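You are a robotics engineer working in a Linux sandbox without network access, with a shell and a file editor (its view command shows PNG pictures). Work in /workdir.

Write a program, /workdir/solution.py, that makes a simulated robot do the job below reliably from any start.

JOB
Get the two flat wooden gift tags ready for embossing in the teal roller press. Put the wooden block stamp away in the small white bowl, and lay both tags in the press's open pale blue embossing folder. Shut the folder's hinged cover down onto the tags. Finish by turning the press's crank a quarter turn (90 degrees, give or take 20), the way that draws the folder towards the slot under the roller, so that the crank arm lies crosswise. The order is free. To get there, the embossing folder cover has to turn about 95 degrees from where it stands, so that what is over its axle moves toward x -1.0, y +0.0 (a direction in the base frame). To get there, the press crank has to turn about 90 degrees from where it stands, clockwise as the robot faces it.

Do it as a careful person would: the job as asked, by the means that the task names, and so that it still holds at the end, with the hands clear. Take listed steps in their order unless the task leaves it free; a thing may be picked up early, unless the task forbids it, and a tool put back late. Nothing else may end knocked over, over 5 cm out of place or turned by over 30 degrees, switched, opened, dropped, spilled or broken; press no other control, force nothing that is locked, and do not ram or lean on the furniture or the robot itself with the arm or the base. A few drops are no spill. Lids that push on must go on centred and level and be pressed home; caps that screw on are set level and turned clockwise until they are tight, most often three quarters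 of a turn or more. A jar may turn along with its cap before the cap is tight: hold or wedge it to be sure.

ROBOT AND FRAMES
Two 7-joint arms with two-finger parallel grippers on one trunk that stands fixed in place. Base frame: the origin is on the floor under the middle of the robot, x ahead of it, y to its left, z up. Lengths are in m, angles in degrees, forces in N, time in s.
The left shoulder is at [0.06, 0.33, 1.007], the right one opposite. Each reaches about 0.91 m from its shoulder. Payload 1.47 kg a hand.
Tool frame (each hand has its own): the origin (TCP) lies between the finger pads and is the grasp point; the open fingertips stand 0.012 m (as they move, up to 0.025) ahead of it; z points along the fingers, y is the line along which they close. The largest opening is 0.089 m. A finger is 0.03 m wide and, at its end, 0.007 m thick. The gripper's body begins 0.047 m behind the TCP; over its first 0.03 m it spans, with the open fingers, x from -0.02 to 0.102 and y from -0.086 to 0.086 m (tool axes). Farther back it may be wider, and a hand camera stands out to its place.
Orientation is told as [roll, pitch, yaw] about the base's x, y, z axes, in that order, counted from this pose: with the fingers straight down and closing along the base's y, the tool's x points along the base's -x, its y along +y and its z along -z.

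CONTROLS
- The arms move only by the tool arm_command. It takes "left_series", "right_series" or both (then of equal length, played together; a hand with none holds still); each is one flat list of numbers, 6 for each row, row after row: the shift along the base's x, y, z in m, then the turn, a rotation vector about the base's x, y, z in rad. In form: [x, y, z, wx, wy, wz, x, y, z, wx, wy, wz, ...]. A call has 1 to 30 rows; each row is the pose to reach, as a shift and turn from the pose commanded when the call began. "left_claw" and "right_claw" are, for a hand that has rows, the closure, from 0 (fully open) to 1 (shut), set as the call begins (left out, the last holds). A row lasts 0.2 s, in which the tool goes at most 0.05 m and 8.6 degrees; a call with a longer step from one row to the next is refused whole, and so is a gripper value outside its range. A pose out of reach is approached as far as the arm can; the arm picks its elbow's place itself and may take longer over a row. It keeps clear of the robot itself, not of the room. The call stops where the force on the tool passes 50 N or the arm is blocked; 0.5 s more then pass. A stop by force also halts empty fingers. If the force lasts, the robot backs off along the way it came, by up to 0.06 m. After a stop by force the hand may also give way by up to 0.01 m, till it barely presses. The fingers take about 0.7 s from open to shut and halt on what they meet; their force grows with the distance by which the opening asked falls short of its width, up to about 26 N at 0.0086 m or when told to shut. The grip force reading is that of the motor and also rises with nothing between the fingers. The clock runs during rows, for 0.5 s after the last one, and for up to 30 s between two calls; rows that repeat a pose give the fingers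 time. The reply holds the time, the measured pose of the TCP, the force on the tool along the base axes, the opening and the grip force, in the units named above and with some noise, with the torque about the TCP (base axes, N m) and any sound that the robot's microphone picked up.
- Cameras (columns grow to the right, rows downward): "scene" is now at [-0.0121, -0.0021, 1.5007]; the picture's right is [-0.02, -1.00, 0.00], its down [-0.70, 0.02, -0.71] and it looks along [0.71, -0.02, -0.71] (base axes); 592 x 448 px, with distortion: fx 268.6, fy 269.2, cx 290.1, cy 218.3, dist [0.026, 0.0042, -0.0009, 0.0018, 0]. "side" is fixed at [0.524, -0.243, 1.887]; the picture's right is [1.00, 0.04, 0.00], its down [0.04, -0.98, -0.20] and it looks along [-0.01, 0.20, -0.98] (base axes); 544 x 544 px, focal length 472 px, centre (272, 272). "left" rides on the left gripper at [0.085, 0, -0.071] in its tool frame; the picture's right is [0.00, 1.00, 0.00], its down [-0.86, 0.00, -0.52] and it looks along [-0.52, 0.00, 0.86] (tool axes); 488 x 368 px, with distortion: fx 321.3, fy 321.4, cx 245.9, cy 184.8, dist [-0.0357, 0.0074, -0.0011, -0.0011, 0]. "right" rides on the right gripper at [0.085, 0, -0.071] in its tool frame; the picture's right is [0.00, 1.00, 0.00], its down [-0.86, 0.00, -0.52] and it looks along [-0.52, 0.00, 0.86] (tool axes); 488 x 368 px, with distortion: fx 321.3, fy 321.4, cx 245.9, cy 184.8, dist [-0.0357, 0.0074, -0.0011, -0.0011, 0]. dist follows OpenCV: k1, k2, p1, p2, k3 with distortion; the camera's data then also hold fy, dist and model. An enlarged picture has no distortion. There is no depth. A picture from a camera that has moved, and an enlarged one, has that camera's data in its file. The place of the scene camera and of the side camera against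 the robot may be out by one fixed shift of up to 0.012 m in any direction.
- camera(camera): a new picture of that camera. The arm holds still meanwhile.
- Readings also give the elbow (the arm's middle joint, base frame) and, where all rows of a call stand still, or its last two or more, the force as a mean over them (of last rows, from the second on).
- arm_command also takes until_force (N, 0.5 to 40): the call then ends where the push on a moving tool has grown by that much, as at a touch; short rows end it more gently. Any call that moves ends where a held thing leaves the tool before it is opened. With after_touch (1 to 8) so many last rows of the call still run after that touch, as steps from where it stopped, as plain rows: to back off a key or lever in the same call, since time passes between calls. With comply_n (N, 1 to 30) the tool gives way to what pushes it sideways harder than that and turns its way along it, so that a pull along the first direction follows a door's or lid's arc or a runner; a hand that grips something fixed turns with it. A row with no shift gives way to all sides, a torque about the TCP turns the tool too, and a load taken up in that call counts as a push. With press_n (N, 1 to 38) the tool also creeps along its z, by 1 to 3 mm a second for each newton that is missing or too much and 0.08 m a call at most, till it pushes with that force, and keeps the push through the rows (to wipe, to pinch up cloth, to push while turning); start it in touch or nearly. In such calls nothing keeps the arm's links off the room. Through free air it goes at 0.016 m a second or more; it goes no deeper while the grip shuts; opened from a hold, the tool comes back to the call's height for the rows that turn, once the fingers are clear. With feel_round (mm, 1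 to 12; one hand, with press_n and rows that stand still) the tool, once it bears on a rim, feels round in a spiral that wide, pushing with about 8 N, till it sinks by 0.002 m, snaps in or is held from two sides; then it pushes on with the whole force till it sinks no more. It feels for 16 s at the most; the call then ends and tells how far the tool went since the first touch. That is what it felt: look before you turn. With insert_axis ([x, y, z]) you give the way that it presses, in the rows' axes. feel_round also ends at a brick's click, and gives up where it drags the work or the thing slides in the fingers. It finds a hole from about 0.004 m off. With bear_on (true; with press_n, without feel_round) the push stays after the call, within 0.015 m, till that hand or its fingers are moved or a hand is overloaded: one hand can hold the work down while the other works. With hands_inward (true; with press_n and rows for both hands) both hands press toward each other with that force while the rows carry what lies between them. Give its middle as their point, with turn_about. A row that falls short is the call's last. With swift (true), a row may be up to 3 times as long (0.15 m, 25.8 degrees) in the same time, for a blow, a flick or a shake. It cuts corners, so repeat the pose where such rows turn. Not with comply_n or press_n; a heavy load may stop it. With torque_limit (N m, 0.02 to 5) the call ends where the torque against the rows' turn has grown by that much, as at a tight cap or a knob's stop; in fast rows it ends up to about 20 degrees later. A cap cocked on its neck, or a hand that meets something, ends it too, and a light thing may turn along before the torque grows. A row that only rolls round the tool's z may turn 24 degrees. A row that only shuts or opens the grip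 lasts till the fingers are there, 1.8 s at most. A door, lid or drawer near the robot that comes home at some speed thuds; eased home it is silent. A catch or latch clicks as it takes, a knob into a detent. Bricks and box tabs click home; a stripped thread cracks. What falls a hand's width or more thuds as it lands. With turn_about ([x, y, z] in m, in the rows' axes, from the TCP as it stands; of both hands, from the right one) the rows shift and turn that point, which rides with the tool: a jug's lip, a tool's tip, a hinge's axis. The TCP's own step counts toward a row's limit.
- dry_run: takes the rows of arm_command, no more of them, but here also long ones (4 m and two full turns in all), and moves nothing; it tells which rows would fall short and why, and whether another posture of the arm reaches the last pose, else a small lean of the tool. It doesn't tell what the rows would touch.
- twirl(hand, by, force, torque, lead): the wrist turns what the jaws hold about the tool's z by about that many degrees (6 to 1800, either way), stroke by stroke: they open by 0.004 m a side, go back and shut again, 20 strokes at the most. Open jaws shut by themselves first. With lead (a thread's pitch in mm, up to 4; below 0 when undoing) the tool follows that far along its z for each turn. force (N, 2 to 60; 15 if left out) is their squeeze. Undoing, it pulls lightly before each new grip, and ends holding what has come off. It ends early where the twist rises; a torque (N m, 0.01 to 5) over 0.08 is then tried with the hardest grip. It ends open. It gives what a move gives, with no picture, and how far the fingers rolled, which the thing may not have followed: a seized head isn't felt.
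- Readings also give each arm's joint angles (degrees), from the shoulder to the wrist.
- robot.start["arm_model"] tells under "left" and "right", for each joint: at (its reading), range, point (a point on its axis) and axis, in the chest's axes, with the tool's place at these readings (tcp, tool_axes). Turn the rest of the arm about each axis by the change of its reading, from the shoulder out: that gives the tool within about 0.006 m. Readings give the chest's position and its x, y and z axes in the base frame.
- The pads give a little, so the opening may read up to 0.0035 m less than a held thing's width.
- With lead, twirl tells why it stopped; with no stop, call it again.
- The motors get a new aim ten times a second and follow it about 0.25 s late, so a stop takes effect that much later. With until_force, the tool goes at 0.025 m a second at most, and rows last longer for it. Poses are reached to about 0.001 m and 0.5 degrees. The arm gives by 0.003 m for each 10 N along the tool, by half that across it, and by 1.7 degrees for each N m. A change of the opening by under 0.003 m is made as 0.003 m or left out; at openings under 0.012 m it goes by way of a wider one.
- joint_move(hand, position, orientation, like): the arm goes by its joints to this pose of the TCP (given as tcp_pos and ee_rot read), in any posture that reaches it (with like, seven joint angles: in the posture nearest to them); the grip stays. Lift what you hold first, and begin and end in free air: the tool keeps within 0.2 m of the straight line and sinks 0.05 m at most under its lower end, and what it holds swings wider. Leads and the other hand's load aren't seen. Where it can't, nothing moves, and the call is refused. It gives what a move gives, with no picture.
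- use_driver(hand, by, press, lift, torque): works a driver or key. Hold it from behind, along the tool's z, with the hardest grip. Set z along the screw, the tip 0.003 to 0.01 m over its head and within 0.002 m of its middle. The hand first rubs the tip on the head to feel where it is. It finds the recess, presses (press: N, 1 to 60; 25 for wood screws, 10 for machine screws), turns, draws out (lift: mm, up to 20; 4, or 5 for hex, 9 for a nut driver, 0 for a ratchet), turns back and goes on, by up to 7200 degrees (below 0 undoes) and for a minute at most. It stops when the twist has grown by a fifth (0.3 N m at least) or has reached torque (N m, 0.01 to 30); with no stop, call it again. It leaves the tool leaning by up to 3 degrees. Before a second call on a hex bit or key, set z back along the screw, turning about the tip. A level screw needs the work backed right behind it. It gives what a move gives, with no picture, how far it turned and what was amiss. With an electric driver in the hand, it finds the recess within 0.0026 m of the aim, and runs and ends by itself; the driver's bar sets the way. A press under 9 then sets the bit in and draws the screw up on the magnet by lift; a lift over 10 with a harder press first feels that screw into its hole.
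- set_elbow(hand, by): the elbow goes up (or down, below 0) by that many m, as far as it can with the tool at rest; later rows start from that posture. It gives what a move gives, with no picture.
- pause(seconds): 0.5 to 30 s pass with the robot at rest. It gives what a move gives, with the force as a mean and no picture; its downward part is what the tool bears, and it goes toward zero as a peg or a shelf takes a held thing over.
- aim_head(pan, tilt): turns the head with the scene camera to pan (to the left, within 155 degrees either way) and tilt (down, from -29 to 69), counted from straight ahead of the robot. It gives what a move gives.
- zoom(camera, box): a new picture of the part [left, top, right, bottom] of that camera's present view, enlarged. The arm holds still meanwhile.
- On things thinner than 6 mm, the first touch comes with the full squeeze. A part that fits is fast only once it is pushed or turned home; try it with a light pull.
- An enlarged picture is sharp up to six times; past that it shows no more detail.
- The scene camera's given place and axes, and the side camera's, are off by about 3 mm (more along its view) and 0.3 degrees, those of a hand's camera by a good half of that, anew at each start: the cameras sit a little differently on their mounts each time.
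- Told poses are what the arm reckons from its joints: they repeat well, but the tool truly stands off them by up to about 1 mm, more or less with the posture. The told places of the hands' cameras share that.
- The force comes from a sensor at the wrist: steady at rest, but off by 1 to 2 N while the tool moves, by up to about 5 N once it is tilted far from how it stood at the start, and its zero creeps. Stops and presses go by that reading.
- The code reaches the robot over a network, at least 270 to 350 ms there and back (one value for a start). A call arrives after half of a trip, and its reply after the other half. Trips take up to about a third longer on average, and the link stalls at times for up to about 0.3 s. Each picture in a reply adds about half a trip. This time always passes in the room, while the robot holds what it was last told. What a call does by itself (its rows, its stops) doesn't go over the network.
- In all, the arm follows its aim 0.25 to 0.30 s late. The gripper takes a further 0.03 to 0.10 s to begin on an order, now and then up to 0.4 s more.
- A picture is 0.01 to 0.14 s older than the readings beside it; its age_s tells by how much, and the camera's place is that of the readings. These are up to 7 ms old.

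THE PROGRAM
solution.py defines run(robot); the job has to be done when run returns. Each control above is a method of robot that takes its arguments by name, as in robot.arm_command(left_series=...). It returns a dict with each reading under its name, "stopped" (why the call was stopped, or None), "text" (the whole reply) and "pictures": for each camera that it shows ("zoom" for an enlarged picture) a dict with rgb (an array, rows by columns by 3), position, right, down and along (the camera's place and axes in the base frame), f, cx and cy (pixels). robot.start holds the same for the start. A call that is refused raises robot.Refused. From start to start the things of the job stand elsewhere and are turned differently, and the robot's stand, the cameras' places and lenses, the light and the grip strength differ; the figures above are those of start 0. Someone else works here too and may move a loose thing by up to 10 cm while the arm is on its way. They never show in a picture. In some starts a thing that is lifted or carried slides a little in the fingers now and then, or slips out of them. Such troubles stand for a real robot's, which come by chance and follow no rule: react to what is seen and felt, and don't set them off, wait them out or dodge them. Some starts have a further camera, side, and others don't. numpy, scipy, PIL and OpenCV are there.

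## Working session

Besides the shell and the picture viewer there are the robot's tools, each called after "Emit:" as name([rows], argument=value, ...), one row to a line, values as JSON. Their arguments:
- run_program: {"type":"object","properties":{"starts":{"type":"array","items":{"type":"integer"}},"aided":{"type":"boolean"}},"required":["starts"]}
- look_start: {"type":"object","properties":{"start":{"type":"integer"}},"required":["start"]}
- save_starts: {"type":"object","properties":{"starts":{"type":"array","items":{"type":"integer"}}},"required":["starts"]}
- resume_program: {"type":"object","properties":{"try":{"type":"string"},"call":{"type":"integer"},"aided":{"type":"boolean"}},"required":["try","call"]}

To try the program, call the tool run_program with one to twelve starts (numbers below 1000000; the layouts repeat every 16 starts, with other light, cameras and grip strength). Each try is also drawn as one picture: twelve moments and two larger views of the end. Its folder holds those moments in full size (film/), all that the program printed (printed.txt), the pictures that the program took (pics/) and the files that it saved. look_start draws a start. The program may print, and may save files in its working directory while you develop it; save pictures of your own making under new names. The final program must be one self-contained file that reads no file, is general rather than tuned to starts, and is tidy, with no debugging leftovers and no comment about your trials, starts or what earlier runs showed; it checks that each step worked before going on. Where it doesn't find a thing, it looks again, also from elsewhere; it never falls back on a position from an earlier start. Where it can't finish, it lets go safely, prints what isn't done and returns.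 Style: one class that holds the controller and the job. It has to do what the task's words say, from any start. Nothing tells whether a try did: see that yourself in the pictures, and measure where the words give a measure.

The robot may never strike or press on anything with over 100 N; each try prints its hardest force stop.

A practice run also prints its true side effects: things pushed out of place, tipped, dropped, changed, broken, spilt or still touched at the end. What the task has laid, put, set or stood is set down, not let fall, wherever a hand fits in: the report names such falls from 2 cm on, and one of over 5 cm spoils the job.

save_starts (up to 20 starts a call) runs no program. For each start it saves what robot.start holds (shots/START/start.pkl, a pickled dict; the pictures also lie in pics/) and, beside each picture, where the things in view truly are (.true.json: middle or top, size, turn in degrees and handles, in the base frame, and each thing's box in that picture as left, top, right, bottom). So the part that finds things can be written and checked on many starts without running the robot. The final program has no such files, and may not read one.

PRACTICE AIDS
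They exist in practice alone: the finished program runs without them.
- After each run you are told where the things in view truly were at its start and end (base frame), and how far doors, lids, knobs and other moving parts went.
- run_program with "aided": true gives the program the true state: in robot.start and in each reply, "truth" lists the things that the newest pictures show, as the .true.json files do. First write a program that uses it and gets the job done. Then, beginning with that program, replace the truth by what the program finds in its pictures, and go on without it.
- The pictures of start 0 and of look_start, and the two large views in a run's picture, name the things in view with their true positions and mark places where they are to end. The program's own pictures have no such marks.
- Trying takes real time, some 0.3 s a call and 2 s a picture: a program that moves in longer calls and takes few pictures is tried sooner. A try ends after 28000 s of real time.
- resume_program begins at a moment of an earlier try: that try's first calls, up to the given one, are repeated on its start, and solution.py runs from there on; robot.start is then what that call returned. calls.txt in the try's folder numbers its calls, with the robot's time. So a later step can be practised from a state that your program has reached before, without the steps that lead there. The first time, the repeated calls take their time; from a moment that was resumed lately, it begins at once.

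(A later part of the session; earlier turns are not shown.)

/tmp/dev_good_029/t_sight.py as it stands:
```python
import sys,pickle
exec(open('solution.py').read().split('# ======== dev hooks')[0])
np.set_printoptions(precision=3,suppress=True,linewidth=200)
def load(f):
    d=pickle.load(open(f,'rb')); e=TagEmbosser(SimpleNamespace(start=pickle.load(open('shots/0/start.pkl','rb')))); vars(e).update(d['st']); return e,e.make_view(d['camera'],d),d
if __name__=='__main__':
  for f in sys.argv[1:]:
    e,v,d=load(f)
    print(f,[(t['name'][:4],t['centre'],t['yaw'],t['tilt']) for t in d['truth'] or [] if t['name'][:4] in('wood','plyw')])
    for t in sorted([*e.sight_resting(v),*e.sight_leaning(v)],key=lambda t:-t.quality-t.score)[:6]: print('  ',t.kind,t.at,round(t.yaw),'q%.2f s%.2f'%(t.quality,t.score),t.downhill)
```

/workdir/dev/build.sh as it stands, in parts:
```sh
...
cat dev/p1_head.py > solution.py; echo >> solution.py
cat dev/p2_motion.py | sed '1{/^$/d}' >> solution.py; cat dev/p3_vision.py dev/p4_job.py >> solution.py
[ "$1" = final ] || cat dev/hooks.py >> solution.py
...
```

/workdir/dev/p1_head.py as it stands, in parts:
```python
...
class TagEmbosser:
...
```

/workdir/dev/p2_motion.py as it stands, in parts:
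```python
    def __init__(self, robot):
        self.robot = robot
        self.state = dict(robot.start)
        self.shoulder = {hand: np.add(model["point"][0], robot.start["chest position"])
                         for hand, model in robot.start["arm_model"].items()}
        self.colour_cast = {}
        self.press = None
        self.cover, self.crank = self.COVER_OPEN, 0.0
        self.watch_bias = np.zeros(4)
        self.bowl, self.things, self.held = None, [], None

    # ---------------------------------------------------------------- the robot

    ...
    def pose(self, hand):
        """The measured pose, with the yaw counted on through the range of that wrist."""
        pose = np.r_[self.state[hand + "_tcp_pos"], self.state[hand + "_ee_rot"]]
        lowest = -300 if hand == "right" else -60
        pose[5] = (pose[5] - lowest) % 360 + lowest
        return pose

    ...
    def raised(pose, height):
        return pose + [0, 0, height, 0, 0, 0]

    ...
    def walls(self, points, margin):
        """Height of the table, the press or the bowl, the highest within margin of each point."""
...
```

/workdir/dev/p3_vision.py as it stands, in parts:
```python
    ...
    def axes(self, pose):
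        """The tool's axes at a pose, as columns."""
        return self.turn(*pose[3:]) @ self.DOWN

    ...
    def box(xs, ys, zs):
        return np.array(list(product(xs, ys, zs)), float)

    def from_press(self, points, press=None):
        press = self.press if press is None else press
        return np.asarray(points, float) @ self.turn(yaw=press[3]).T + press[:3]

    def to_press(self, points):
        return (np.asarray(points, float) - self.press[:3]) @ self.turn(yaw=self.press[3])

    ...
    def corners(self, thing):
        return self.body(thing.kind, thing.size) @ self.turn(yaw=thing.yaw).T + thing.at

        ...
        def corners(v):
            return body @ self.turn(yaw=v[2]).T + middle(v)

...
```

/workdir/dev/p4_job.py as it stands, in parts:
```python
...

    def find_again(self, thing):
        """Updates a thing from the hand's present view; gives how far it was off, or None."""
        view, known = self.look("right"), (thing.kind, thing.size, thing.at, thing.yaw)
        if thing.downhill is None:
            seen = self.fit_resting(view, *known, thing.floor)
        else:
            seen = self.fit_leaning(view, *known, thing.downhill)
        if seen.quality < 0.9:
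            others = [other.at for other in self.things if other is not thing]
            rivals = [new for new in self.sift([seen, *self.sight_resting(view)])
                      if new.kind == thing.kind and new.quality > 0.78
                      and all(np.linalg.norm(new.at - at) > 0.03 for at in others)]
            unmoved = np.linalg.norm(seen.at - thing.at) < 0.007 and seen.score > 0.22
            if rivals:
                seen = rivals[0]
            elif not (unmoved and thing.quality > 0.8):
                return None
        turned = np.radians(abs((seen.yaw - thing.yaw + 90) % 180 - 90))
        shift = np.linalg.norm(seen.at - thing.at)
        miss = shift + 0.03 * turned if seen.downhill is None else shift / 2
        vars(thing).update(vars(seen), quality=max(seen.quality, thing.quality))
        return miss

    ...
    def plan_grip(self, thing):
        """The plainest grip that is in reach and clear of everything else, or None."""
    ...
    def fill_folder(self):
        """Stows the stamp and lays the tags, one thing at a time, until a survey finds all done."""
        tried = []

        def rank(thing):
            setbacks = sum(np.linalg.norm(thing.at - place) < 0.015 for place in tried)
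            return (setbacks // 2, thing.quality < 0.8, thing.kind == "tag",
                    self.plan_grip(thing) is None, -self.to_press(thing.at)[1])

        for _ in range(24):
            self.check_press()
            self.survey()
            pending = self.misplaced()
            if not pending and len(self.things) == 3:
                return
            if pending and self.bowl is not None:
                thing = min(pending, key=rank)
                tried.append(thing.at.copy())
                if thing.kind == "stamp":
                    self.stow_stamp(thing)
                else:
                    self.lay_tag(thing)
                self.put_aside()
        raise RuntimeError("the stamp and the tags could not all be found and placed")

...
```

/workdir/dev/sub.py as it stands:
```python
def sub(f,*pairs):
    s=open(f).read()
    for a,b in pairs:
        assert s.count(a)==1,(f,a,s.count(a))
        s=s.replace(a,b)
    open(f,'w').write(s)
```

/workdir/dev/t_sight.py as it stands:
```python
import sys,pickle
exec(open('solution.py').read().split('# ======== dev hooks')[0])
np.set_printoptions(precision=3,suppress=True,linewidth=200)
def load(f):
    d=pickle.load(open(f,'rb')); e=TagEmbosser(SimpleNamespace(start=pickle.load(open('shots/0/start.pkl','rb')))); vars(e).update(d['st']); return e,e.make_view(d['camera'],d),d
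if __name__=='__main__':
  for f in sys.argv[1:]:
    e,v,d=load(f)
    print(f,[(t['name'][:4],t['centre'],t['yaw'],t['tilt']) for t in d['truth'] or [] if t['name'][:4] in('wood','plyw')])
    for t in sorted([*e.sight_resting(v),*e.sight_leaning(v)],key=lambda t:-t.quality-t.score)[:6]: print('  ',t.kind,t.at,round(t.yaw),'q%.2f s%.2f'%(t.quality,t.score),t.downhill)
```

View /workdir/runs/032_start130/film.png

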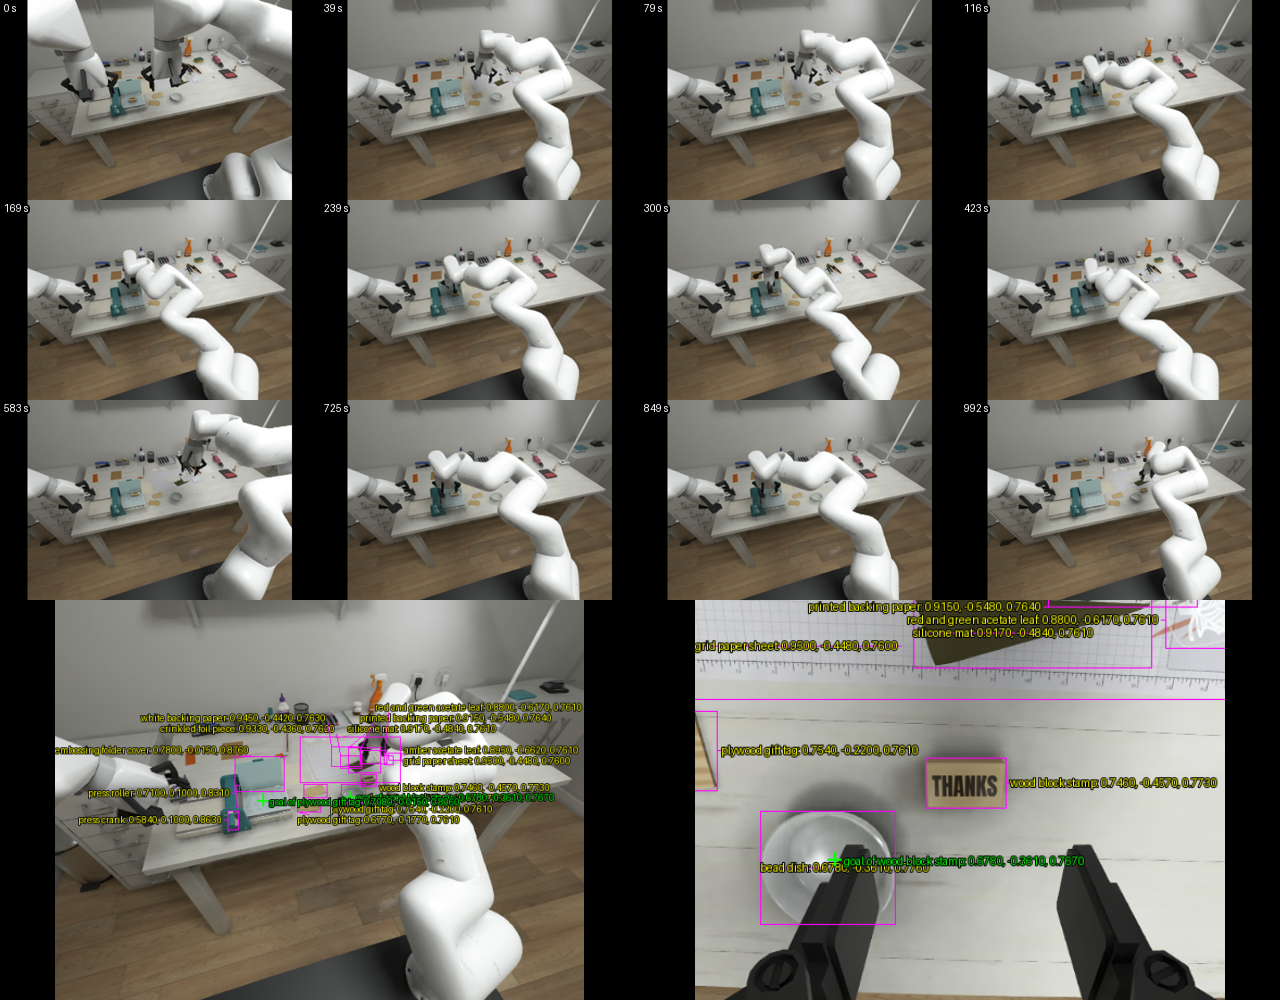

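```bash
cd /workdir && cat > dev/t_stamp.py <<'E'
import sys,time
BR=len(sys.argv)>1
sys.argv=sys.argv[:1]
exec(open('dev/t_sight.py').read().split("if __name__")[0])
from multiprocessing import Pool
def blind(e,pose,A):
    eye=pose[:3]+e.axes(pose)@e.LENS
    L=np.linspace(eye,e.corners(A),80)
    return (L[...,2].ravel()<e.walls(L.reshape(-1,3),0)-.002).reshape(80,-1).any(0).mean()
def cell(a):
    P,yaw,x,y=a
    e,v,d=E
    e.press=np.array([*P,.76,0]); e.bowl=None
    A=SimpleNamespace(kind='stamp',size=np.array(e.STAMP_RESTS[0][0]),at=e.from_press(e.FOLDER+[x,y,.017]),yaw=yaw,floor=.806,downhill=None,quality=1,score=1)
    if e.to_press(e.corners(A))[:,0].max()>.063: return ' '
    e.things=[A]
    g=e.plan_grip(A)
    if g is None: return 'X'
    b=max(blind(e,e.raised(g.pose,h),A) for h in (.031,.08))>.2
    c='.' if g.width<.04 else 'e'
    return {'.':'b','e':'B'}[c] if b else c
E=load('runs/032_start130/v10.pkl')
E[0].state['right_tcp_pos'],E[0].state['right_ee_rot']=E[2]['pose'][:3],E[2]['pose'][3:]
if BR:
    old=TagEmbosser.hand_points
    TagEmbosser.hand_points=lambda s,o:np.vstack([old(s,o),s.box([.035,.047,.059],[-.014,0,.014],[-.06])])
xs=[.048,.042,.036,.03,.024,.018,.012,0,-.015,-.03,-.045]; ys=np.arange(-.075,.07,.0175)
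cases=[(P,yaw) for P in((.61,.15),(.66,.2),(.71,.1),(.71,.15)) for yaw in(90,87,60)]
t=time.time()
with Pool() as p: R=np.array(p.map(cell,[(P,yb,x,y) for P,yb in cases for x in xs for y in ys],1)).reshape(len(cases),len(xs),len(ys))
print(cases)
for i,x in enumerate(xs): print('%6.3f'%x,'|'.join(''.join(r[i]) for r in R))
print(time.time()-t)
E
nproc; python3 dev/t_stamp.py; python3 dev/t_stamp.py br
```

```text
2
[((0.61, 0.15), 90), ((0.61, 0.15), 87), ((0.61, 0.15), 60), ((0.66, 0.2), 90), ((0.66, 0.2), 87), ((0.66, 0.2), 60), ((0.71, 0.1), 90), ((0.71, 0.1), 87), ((0.71, 0.1), 60), ((0.71, 0.15), 90), ((0.71, 0.15), 87), ((0.71, 0.15), 60)]
 0.048 eeeeeeeBX|eeeeeeeBX|         |eeeeeeeBX|eeeeeeeXX|         |BBBeeeeBX|eeeeeeeBX|         |eeeeeeeXX|eeeeeeeXX|         
 0.042 eeeeeeeBX|eeeeeeeBX|         |eeeeeeeBX|eeeeeeeBX|         |BBBeeeeBX|eeeeeeeBX|         |eeeeeeeXX|eeeeeeeXX|         
 0.036 eeeeeeeeX|eeeeeeeBX|eeeeee..X|eeeeeeeeX|eeeeeeeBX|eeeeee..X|BBBeeeeeX|eeeeeeeBX|eeeeee..X|eeeeeeeeX|eeeeeeeXX|eeeeee..X
 0.030 eeeeeeebb|eeeeeeebb|eeeeeee.b|eeeeeeebb|eeeeeeebb|eeeeeee.b|BBeeeeebb|eeeeeeebb|eeeeeee.b|eeeeee.bb|eeeeeeebb|eeeeee..b
 0.024 eeeeeeebb|eeeeeeebb|eeeeee..b|eeeeeeebb|eeeeeeebb|eeeeee..b|BBeeeeebb|eeeeeeebb|eeeeee..b|eeeeeeebb|eeeeee..b|eeeee...b
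 0.018 eeeeeeebb|eeeeee.bb|eeeeee..b|eeeeee.bb|eeeeee.bb|eeee....b|..eeee.bb|eeeeee.bb|eeeee...b|eeeeee.bb|eeeeee.bb|e.ee....b
 0.012 eeeeee.bb|eeeeee.bb|..eee...b|eeeeee.bb|eeeeee.bb|..e.....b|..eeee.bb|eeeeee.bb|..ee....b|eeeeee..b|eeeeee..b|........b
 0.000 eeeeee.bb|.eeeee.bb|........b|ee......b|.e......b|........b|........b|.e......b|........b|........b|........b|........b
-0.015 .......bb|.......bb|........b|........b|........b|........b|........b|........b|........b|.........|.........|........b
-0.030 .......bb|.......bb|........b|........b|........b|........b|........b|........b|........b|.........|........b|........b
-0.045 ........b|........b|........b|........b|........b|........b|........b|........b|........b|.........|........b|........b
24.493621349334717
[((0.61, 0.15), 90), ((0.61, 0.15), 87), ((0.61, 0.15), 60), ((0.66, 0.2), 90), ((0.66, 0.2), 87), ((0.66, 0.2), 60), ((0.71, 0.1), 90), ((0.71, 0.1), 87), ((0.71, 0.1), 60), ((0.71, 0.15), 90), ((0.71, 0.15), 87), ((0.71, 0.15), 60)]
 0.048 eeeeeeeXX|eeeeeeeXX|         |eeeeeeeXX|eeeeeeeXX|         |XXXeeeeXX|eeeeeeeXX|         |eeeeeeeXX|eeeeeeeXX|         
 0.042 eeeeeeeXX|eeeeeeeXX|         |eeeeeeeXX|eeeeeeeXX|         |XXXeeeeXX|eeeeeeeXX|         |eeeeeeeXX|eeeeeeeXX|         
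 0.036 eeeeeeeeX|eeeeeeeXX|eeeeee..X|eeeeeeeeX|eeeeeeeXX|eeeeee..X|XXXeeeeeX|eeeeeeeXX|eeeeee..X|eeeeeeeeX|eeeeeeeXX|eeeeee..X
 0.030 eeeeeeebb|eeeeeeebb|eeeeeee.b|eeeeeeebb|eeeeeeebb|eeeeeee.b|..eeeeebb|eeeeeeebb|eeeeeee.b|eeeeee.bb|eeeeeeebb|eeeeee..b
 0.024 eeeeeeebb|eeeeeeebb|eeeeee..b|eeeeeeebb|eeeeeeebb|eeeeee..b|..eeeeebb|eeeeeeebb|eeeeee..b|eeeeeeebb|eeeeee..b|eeeee...b
 0.018 eeeeeeebb|eeeeee.bb|eeeeee..b|eeeeee.bb|eeeeee.bb|eeee....b|..eeee.bb|eeeeee.bb|eeeee...b|eeeeee.bb|eeeeee.bb|e.ee....b
 0.012 eeeeee.bb|eeeeee.bb|..eee...b|eeeeee.bb|eeeeee.bb|..e.....b|..eeee.bb|eeeeee.bb|..ee....b|eeeeee..b|eeeeee..b|........b
 0.000 eeeeee.bb|.eeeee.bb|........b|ee......b|.e......b|........b|........b|.e......b|........b|........b|........b|........b
-0.015 .......bb|.......bb|........b|........b|........b|........b|........b|........b|........b|.........|.........|........b
-0.030 .......bb|.......bb|........b|........b|........b|........b|........b|........b|........b|.........|........b|........b
-0.045 ........b|........b|........b|........b|........b|........b|........b|........b|........b|.........|........b|........b
26.172130823135376
```

```bash
cd /workdir; python3 - <<'E'
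import re,glob,numpy as np
for r in sorted(glob.glob('runs/0*_start*')):
    try: L=open(r+'/log.txt').read().splitlines()
    except: continue
    P=None;first=None;last=None
    for l in L:
        m=re.search(r'measure_press.*press=\[([^\]]*)\]',l)
        if m and P is None: P=np.array([float(x) for x in m.group(1).split(',')])
        if re.search(r'^\s*(survey|find_again)',l):
            m=re.search(r'<stamp \[([^\]]*)\] y(-?\d+)',l)
            if m:
                p=np.array([float(x) for x in m.group(1).split()]+[float(m.group(2))])
                if first is None: first=p
                last=p
        if l.startswith('pick_up [<stamp') and 'True' in l: break
    if P is None or first is None: continue
    c=P[:2]+[-.002,-.115]
    if np.linalg.norm(last[:2]-c)>.015: print(r,(first[:2]-c).round(3),(last[:2]-c).round(3),last[2:])
E
```

```text
runs/008_start0 [-0.012  0.   ] [ 0.009 -0.044] [ 0.8248 84.    ]
runs/015_start14 [-0.013 -0.002] [0.031 0.044] [ 0.8223 90.    ]
runs/016_start5 [-0.009  0.001] [0.045 0.019] [ 0.8225 86.    ]
runs/016_start6 [-0.011  0.002] [ 0.02 -0.05] [ 0.8245 88.    ]
runs/017_start101 [-0.012 -0.002] [-0.033 -0.041] [ 0.8226 91.    ]
runs/018_start104 [-0.064 -0.474] [-0.064 -0.474] [ 0.781 91.   ]
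runs/019_start104 [-0.063 -0.473] [-0.063 -0.473] [ 0.7827 91.    ]
runs/020_start104 [-0.063 -0.473] [-0.063 -0.473] [ 0.7826 91.    ]
runs/022_start110 [-0.075 -0.346] [-0.075 -0.346] [ 0.7825 89.    ]
runs/023_start110 [-0.075 -0.346] [-0.074 -0.346] [ 0.7823 89.    ]
runs/024_start112 [ 0.026 -0.471] [ 0.026 -0.471] [ 0.7811 90.    ]
runs/026_start110 [-0.075 -0.347] [-0.074 -0.346] [ 0.7825 89.    ]
runs/028_start110 [-0.075 -0.346] [-0.075 -0.346] [ 0.7811 89.    ]
runs/031_start119 [-0.056 -0.343] [-0.056 -0.342] [ 0.7808 90.    ]
runs/032_start130 [-0.011 -0.001] [ 0.041 -0.027] [ 0.8231 92.    ]
runs/032_start131 [-0.013 -0.   ] [0.036 0.042] [ 0.8234 88.    ]
runs/032_start133 [-0.013  0.004] [-0.    -0.022] [ 0.8247 90.    ]
runs/032_start138 [-0.011  0.001] [0.041 0.029] [ 0.8249 86.    ]
```

```bash
cd /workdir && sed -i 's/^xs=.*/xs=[.048,.045,.042,.039,.036,.033,.03]; ys=np.arange(.02,.061,.004)/; s/for yaw in(90,87,60)/for yaw in(92,90,86)/' dev/t_stamp.py && python3 dev/t_stamp.py
```

```text
[((0.61, 0.15), 92), ((0.61, 0.15), 90), ((0.61, 0.15), 86), ((0.66, 0.2), 92), ((0.66, 0.2), 90), ((0.66, 0.2), 86), ((0.71, 0.1), 92), ((0.71, 0.1), 90), ((0.71, 0.1), 86), ((0.71, 0.15), 92), ((0.71, 0.15), 90), ((0.71, 0.15), 86)]
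 0.048 eeeeBBBBXXX|eeeeBBBBXXX|           |eeeeBBBBXXX|eeeeBBBBXXX|           |eeeeBBBBXXX|eeeeBBBBXXX|           |eeeeeeXXXXX|eeeeeXXXXXX|           
 0.045 eeeeeBBBXXX|eeeeBBBBXXX|eeeeeBBXXXX|eeeeeeBBXXX|eeeeBBBBXXX|eeeeeBBXXXX|eeeeeBBBXXX|eeeeBBBBXXX|eeeeeBBXXXX|eeeeeeXXXXX|eeeeeBXXXXX|eeeeeBBXXXX
 0.042 eeeeeBBBXXX|eeeeeBBBXXX|eeeeBBeXXXX|eeeeeBBBXXX|eeeeeBBBXXX|eeeeBBeXXXX|eeeeeBBBXXX|eeeeeBBBXXX|eeeeBBeXXXX|eeeeeeXXXXX|eeeeeXXXXXX|eeeeeeeXXXX
 0.039 eeeeeBBBXXX|eeeeBBBeXXX|eeeeeeeXXXX|eeeeeBBBXXX|eeeeBBBeXXX|eeeeeeeXXXX|eeeeeBBBXXX|eeeeBBBeXXX|eeeeeeeXXXX|eeeeeeXXXXX|eeeeeeeeXXX|eeeeeeeXXXX
 0.036 eeeeeBBeXXX|eeeeeeeeXXX|eeeeeeeBXXX|eeeeeeeeXXX|eeeeeeeeXXX|eeeeeeeBXXX|eeeeeBBeXXX|eeeeeeeeXXX|eeeeeeeBXXX|eeeeeeeeXXX|eeeeeeeeXXX|eeeeeeeXXXX
 0.033 eeee..bbbbb|eeee..bbbbb|eeeeee.bbbb|eeee..bbbbb|eeee..bbbbb|eeeeee.bbbb|eeee..bbbbb|eeee..bbbbb|eeeeee.bbbb|eeee..bbbbb|eeee..bbbbb|eeeeee.bbbb
 0.030 eeee..bbbbb|eee...bbbbb|eeeeeebbbbb|eeee..bbbbb|eee...bbbbb|eeeeeebbbbb|eeee..bbbbb|eee...bbbbb|eeeeeebbbbb|eeee..bbbbb|eee...bbbbb|eeeeeebbbbb
69.46820402145386
```

```bash
cd /workdir && python3 - <<'E'
import sys; sys.path.insert(0,'dev')
from sub import sub
sub('dev/p2_motion.py',("""        self.bowl, self.things, self.held = None, [], None
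""","""        self.bowl, self.things, self.held = None, [], None
        self.tried = []
"""))
sub('dev/p4_job.py',
('''    def find_again(self, thing):
        """Updates a thing from the hand's present view; gives how far it was off, or None."""
''','''    def tries(self, thing):
        """How often the hand has set out for the place where a thing lies."""
        return sum(np.linalg.norm(thing.at - place) < 0.015 for place in self.tried)

    def find_again(self, thing):
        """Updates a thing from the hand's present view; gives how far it was off, or None.

        The press can block this view, so a place that two surveys plainly agree on is trusted.
        """
'''),
('''            elif not (unmoved and thing.quality > 0.8):
                return None
''','''            elif thing.quality > 0.87 and self.tries(thing) > 1:
                return 0.0
            elif not (unmoved and thing.quality > 0.8):
                return None
'''),
('''        tried = []

        def rank(thing):
            setbacks = sum(np.linalg.norm(thing.at - place) < 0.015 for place in tried)
            return (setbacks // 2, thing.quality < 0.8, thing.kind == "tag",
''','''
        def rank(thing):
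            return (self.tries(thing) // 2, thing.quality < 0.8, thing.kind == "tag",
'''),
("                tried.append(thing.at.copy())","                self.tried.append(thing.at.copy())"))
E
grep -n "def fill_folder" -A8 dev/p4_job.py; cat dev/build.sh dev/only_fill.sh; dev/build.sh
```

```text
438:    def fill_folder(self):
439-        """Stows the stamp and lays the tags, one thing at a time, until a survey finds all done."""
440-
441-        def rank(thing):
442-            return (self.tries(thing) // 2, thing.quality < 0.8, thing.kind == "tag",
443-                    self.plan_grip(thing) is None, -self.to_press(thing.at)[1])
444-
445-        for _ in range(24):
446-            self.check_press()
#!/bin/sh
cd /workdir
cat dev/p1_head.py > solution.py; echo >> solution.py
cat dev/p2_motion.py | sed '1{/^$/d}' >> solution.py; cat dev/p3_vision.py dev/p4_job.py >> solution.py
[ "$1" = final ] || cat dev/hooks.py >> solution.py
python3 -m py_compile solution.py
dev/build.sh; cat >> solution.py <<'F'
def run(robot):
    d=Dev(robot)
    try:
        d.find_press(); d.fill_folder()
    except Exception: _log(_tb.format_exc()); print(_tb.format_exc()[-100:])
F
sed -i "s/for _ in range(24):/for _ in range($1):/" solution.py
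```

Emit:
resume_program(try="032_start130", call=21)

```text
start 130: the program ran to its end; ended at 353 s after 158 calls; force stops 0; side effects: none; picture: runs/033_start130/film.png
truly, at the start (base frame, m): wood block stamp middle [0.698, -0.015, 0.819], turned -90.0 degrees; bead dish middle [0.678, -0.361, 0.776], turned -6.0 degrees; plywood gift tag middle [0.754, -0.22, 0.761], turned 98.0 degrees; embossing folder top [0.708, -0.015, 0.806], turned -90.0 degrees; plywood gift tag middle [0.677, -0.177, 0.761], turned -110.0 degrees; embossing folder cover middle [0.78, -0.015, 0.876], turned to 95.0 degrees (shut 0.0, open 99.0); press crank middle [0.584, 0.1, 0.863], turned to 0.0 degrees (shut 0.0, open 360.0)
truly, at the end (base frame, m): wood block stamp middle [0.685, -0.361, 0.778], turned -89.0 degrees; bead dish middle [0.679, -0.361, 0.776], turned -7.0 degrees; plywood gift tag middle [0.702, -0.047, 0.807], turned -180.0 degrees; embossing folder top [0.708, -0.001, 0.806], turned -90.0 degrees; plywood gift tag middle [0.7, 0.021, 0.807], turned -1.0 degrees; embossing folder cover middle [0.707, -0.001, 0.813], turned to 3.4 degrees (shut 0.0, open 99.0); press crank middle [0.584, 0.068, 0.832], turned to 87.1 degrees (shut 0.0, open 360.0); press roller middle [0.71, 0.1, 0.831], turned to 39.9 degrees (shut 0.0, open 360.0); embossing press middle [0.71, 0.1, 0.819], turned -90.0 degrees; press bed middle [0.71, -0.001, 0.8], slid to 0.0139 (shut 0.0, open 0.23)
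truly, parts that move: embossing folder cover turns from 0 (shut) to 99 (open) degrees: 95 at the start, 3.4 to 95.2 on the way, 3.4 at the end; press crank turns from 0 (shut) to 360 (open) degrees: 0 at the start, 0 to 87.1 on the way, 87.1 at the end; press roller turns from 0 (shut) to 360 (open) degrees: 0 at the start, 0 to 39.9 on the way, 39.9 at the end; press bed slides from 0 (shut) to 230 (open) mm: 0 at the start, 0 to 13.9 on the way, 13.9 at the end; punch plunger slides from 0 (shut) to 16 (open) mm: -0 at the start, -0 to -0 on the way, -0 at the end; punch lever turns from -9 (shut) to 2 (open) degrees: -9 at the start, -9 to -9 on the way, -9 at the end
Done: stamp in the bowl, tags under the cover, crank crosswise.
clock 352.5 pics 44 calls 158
```

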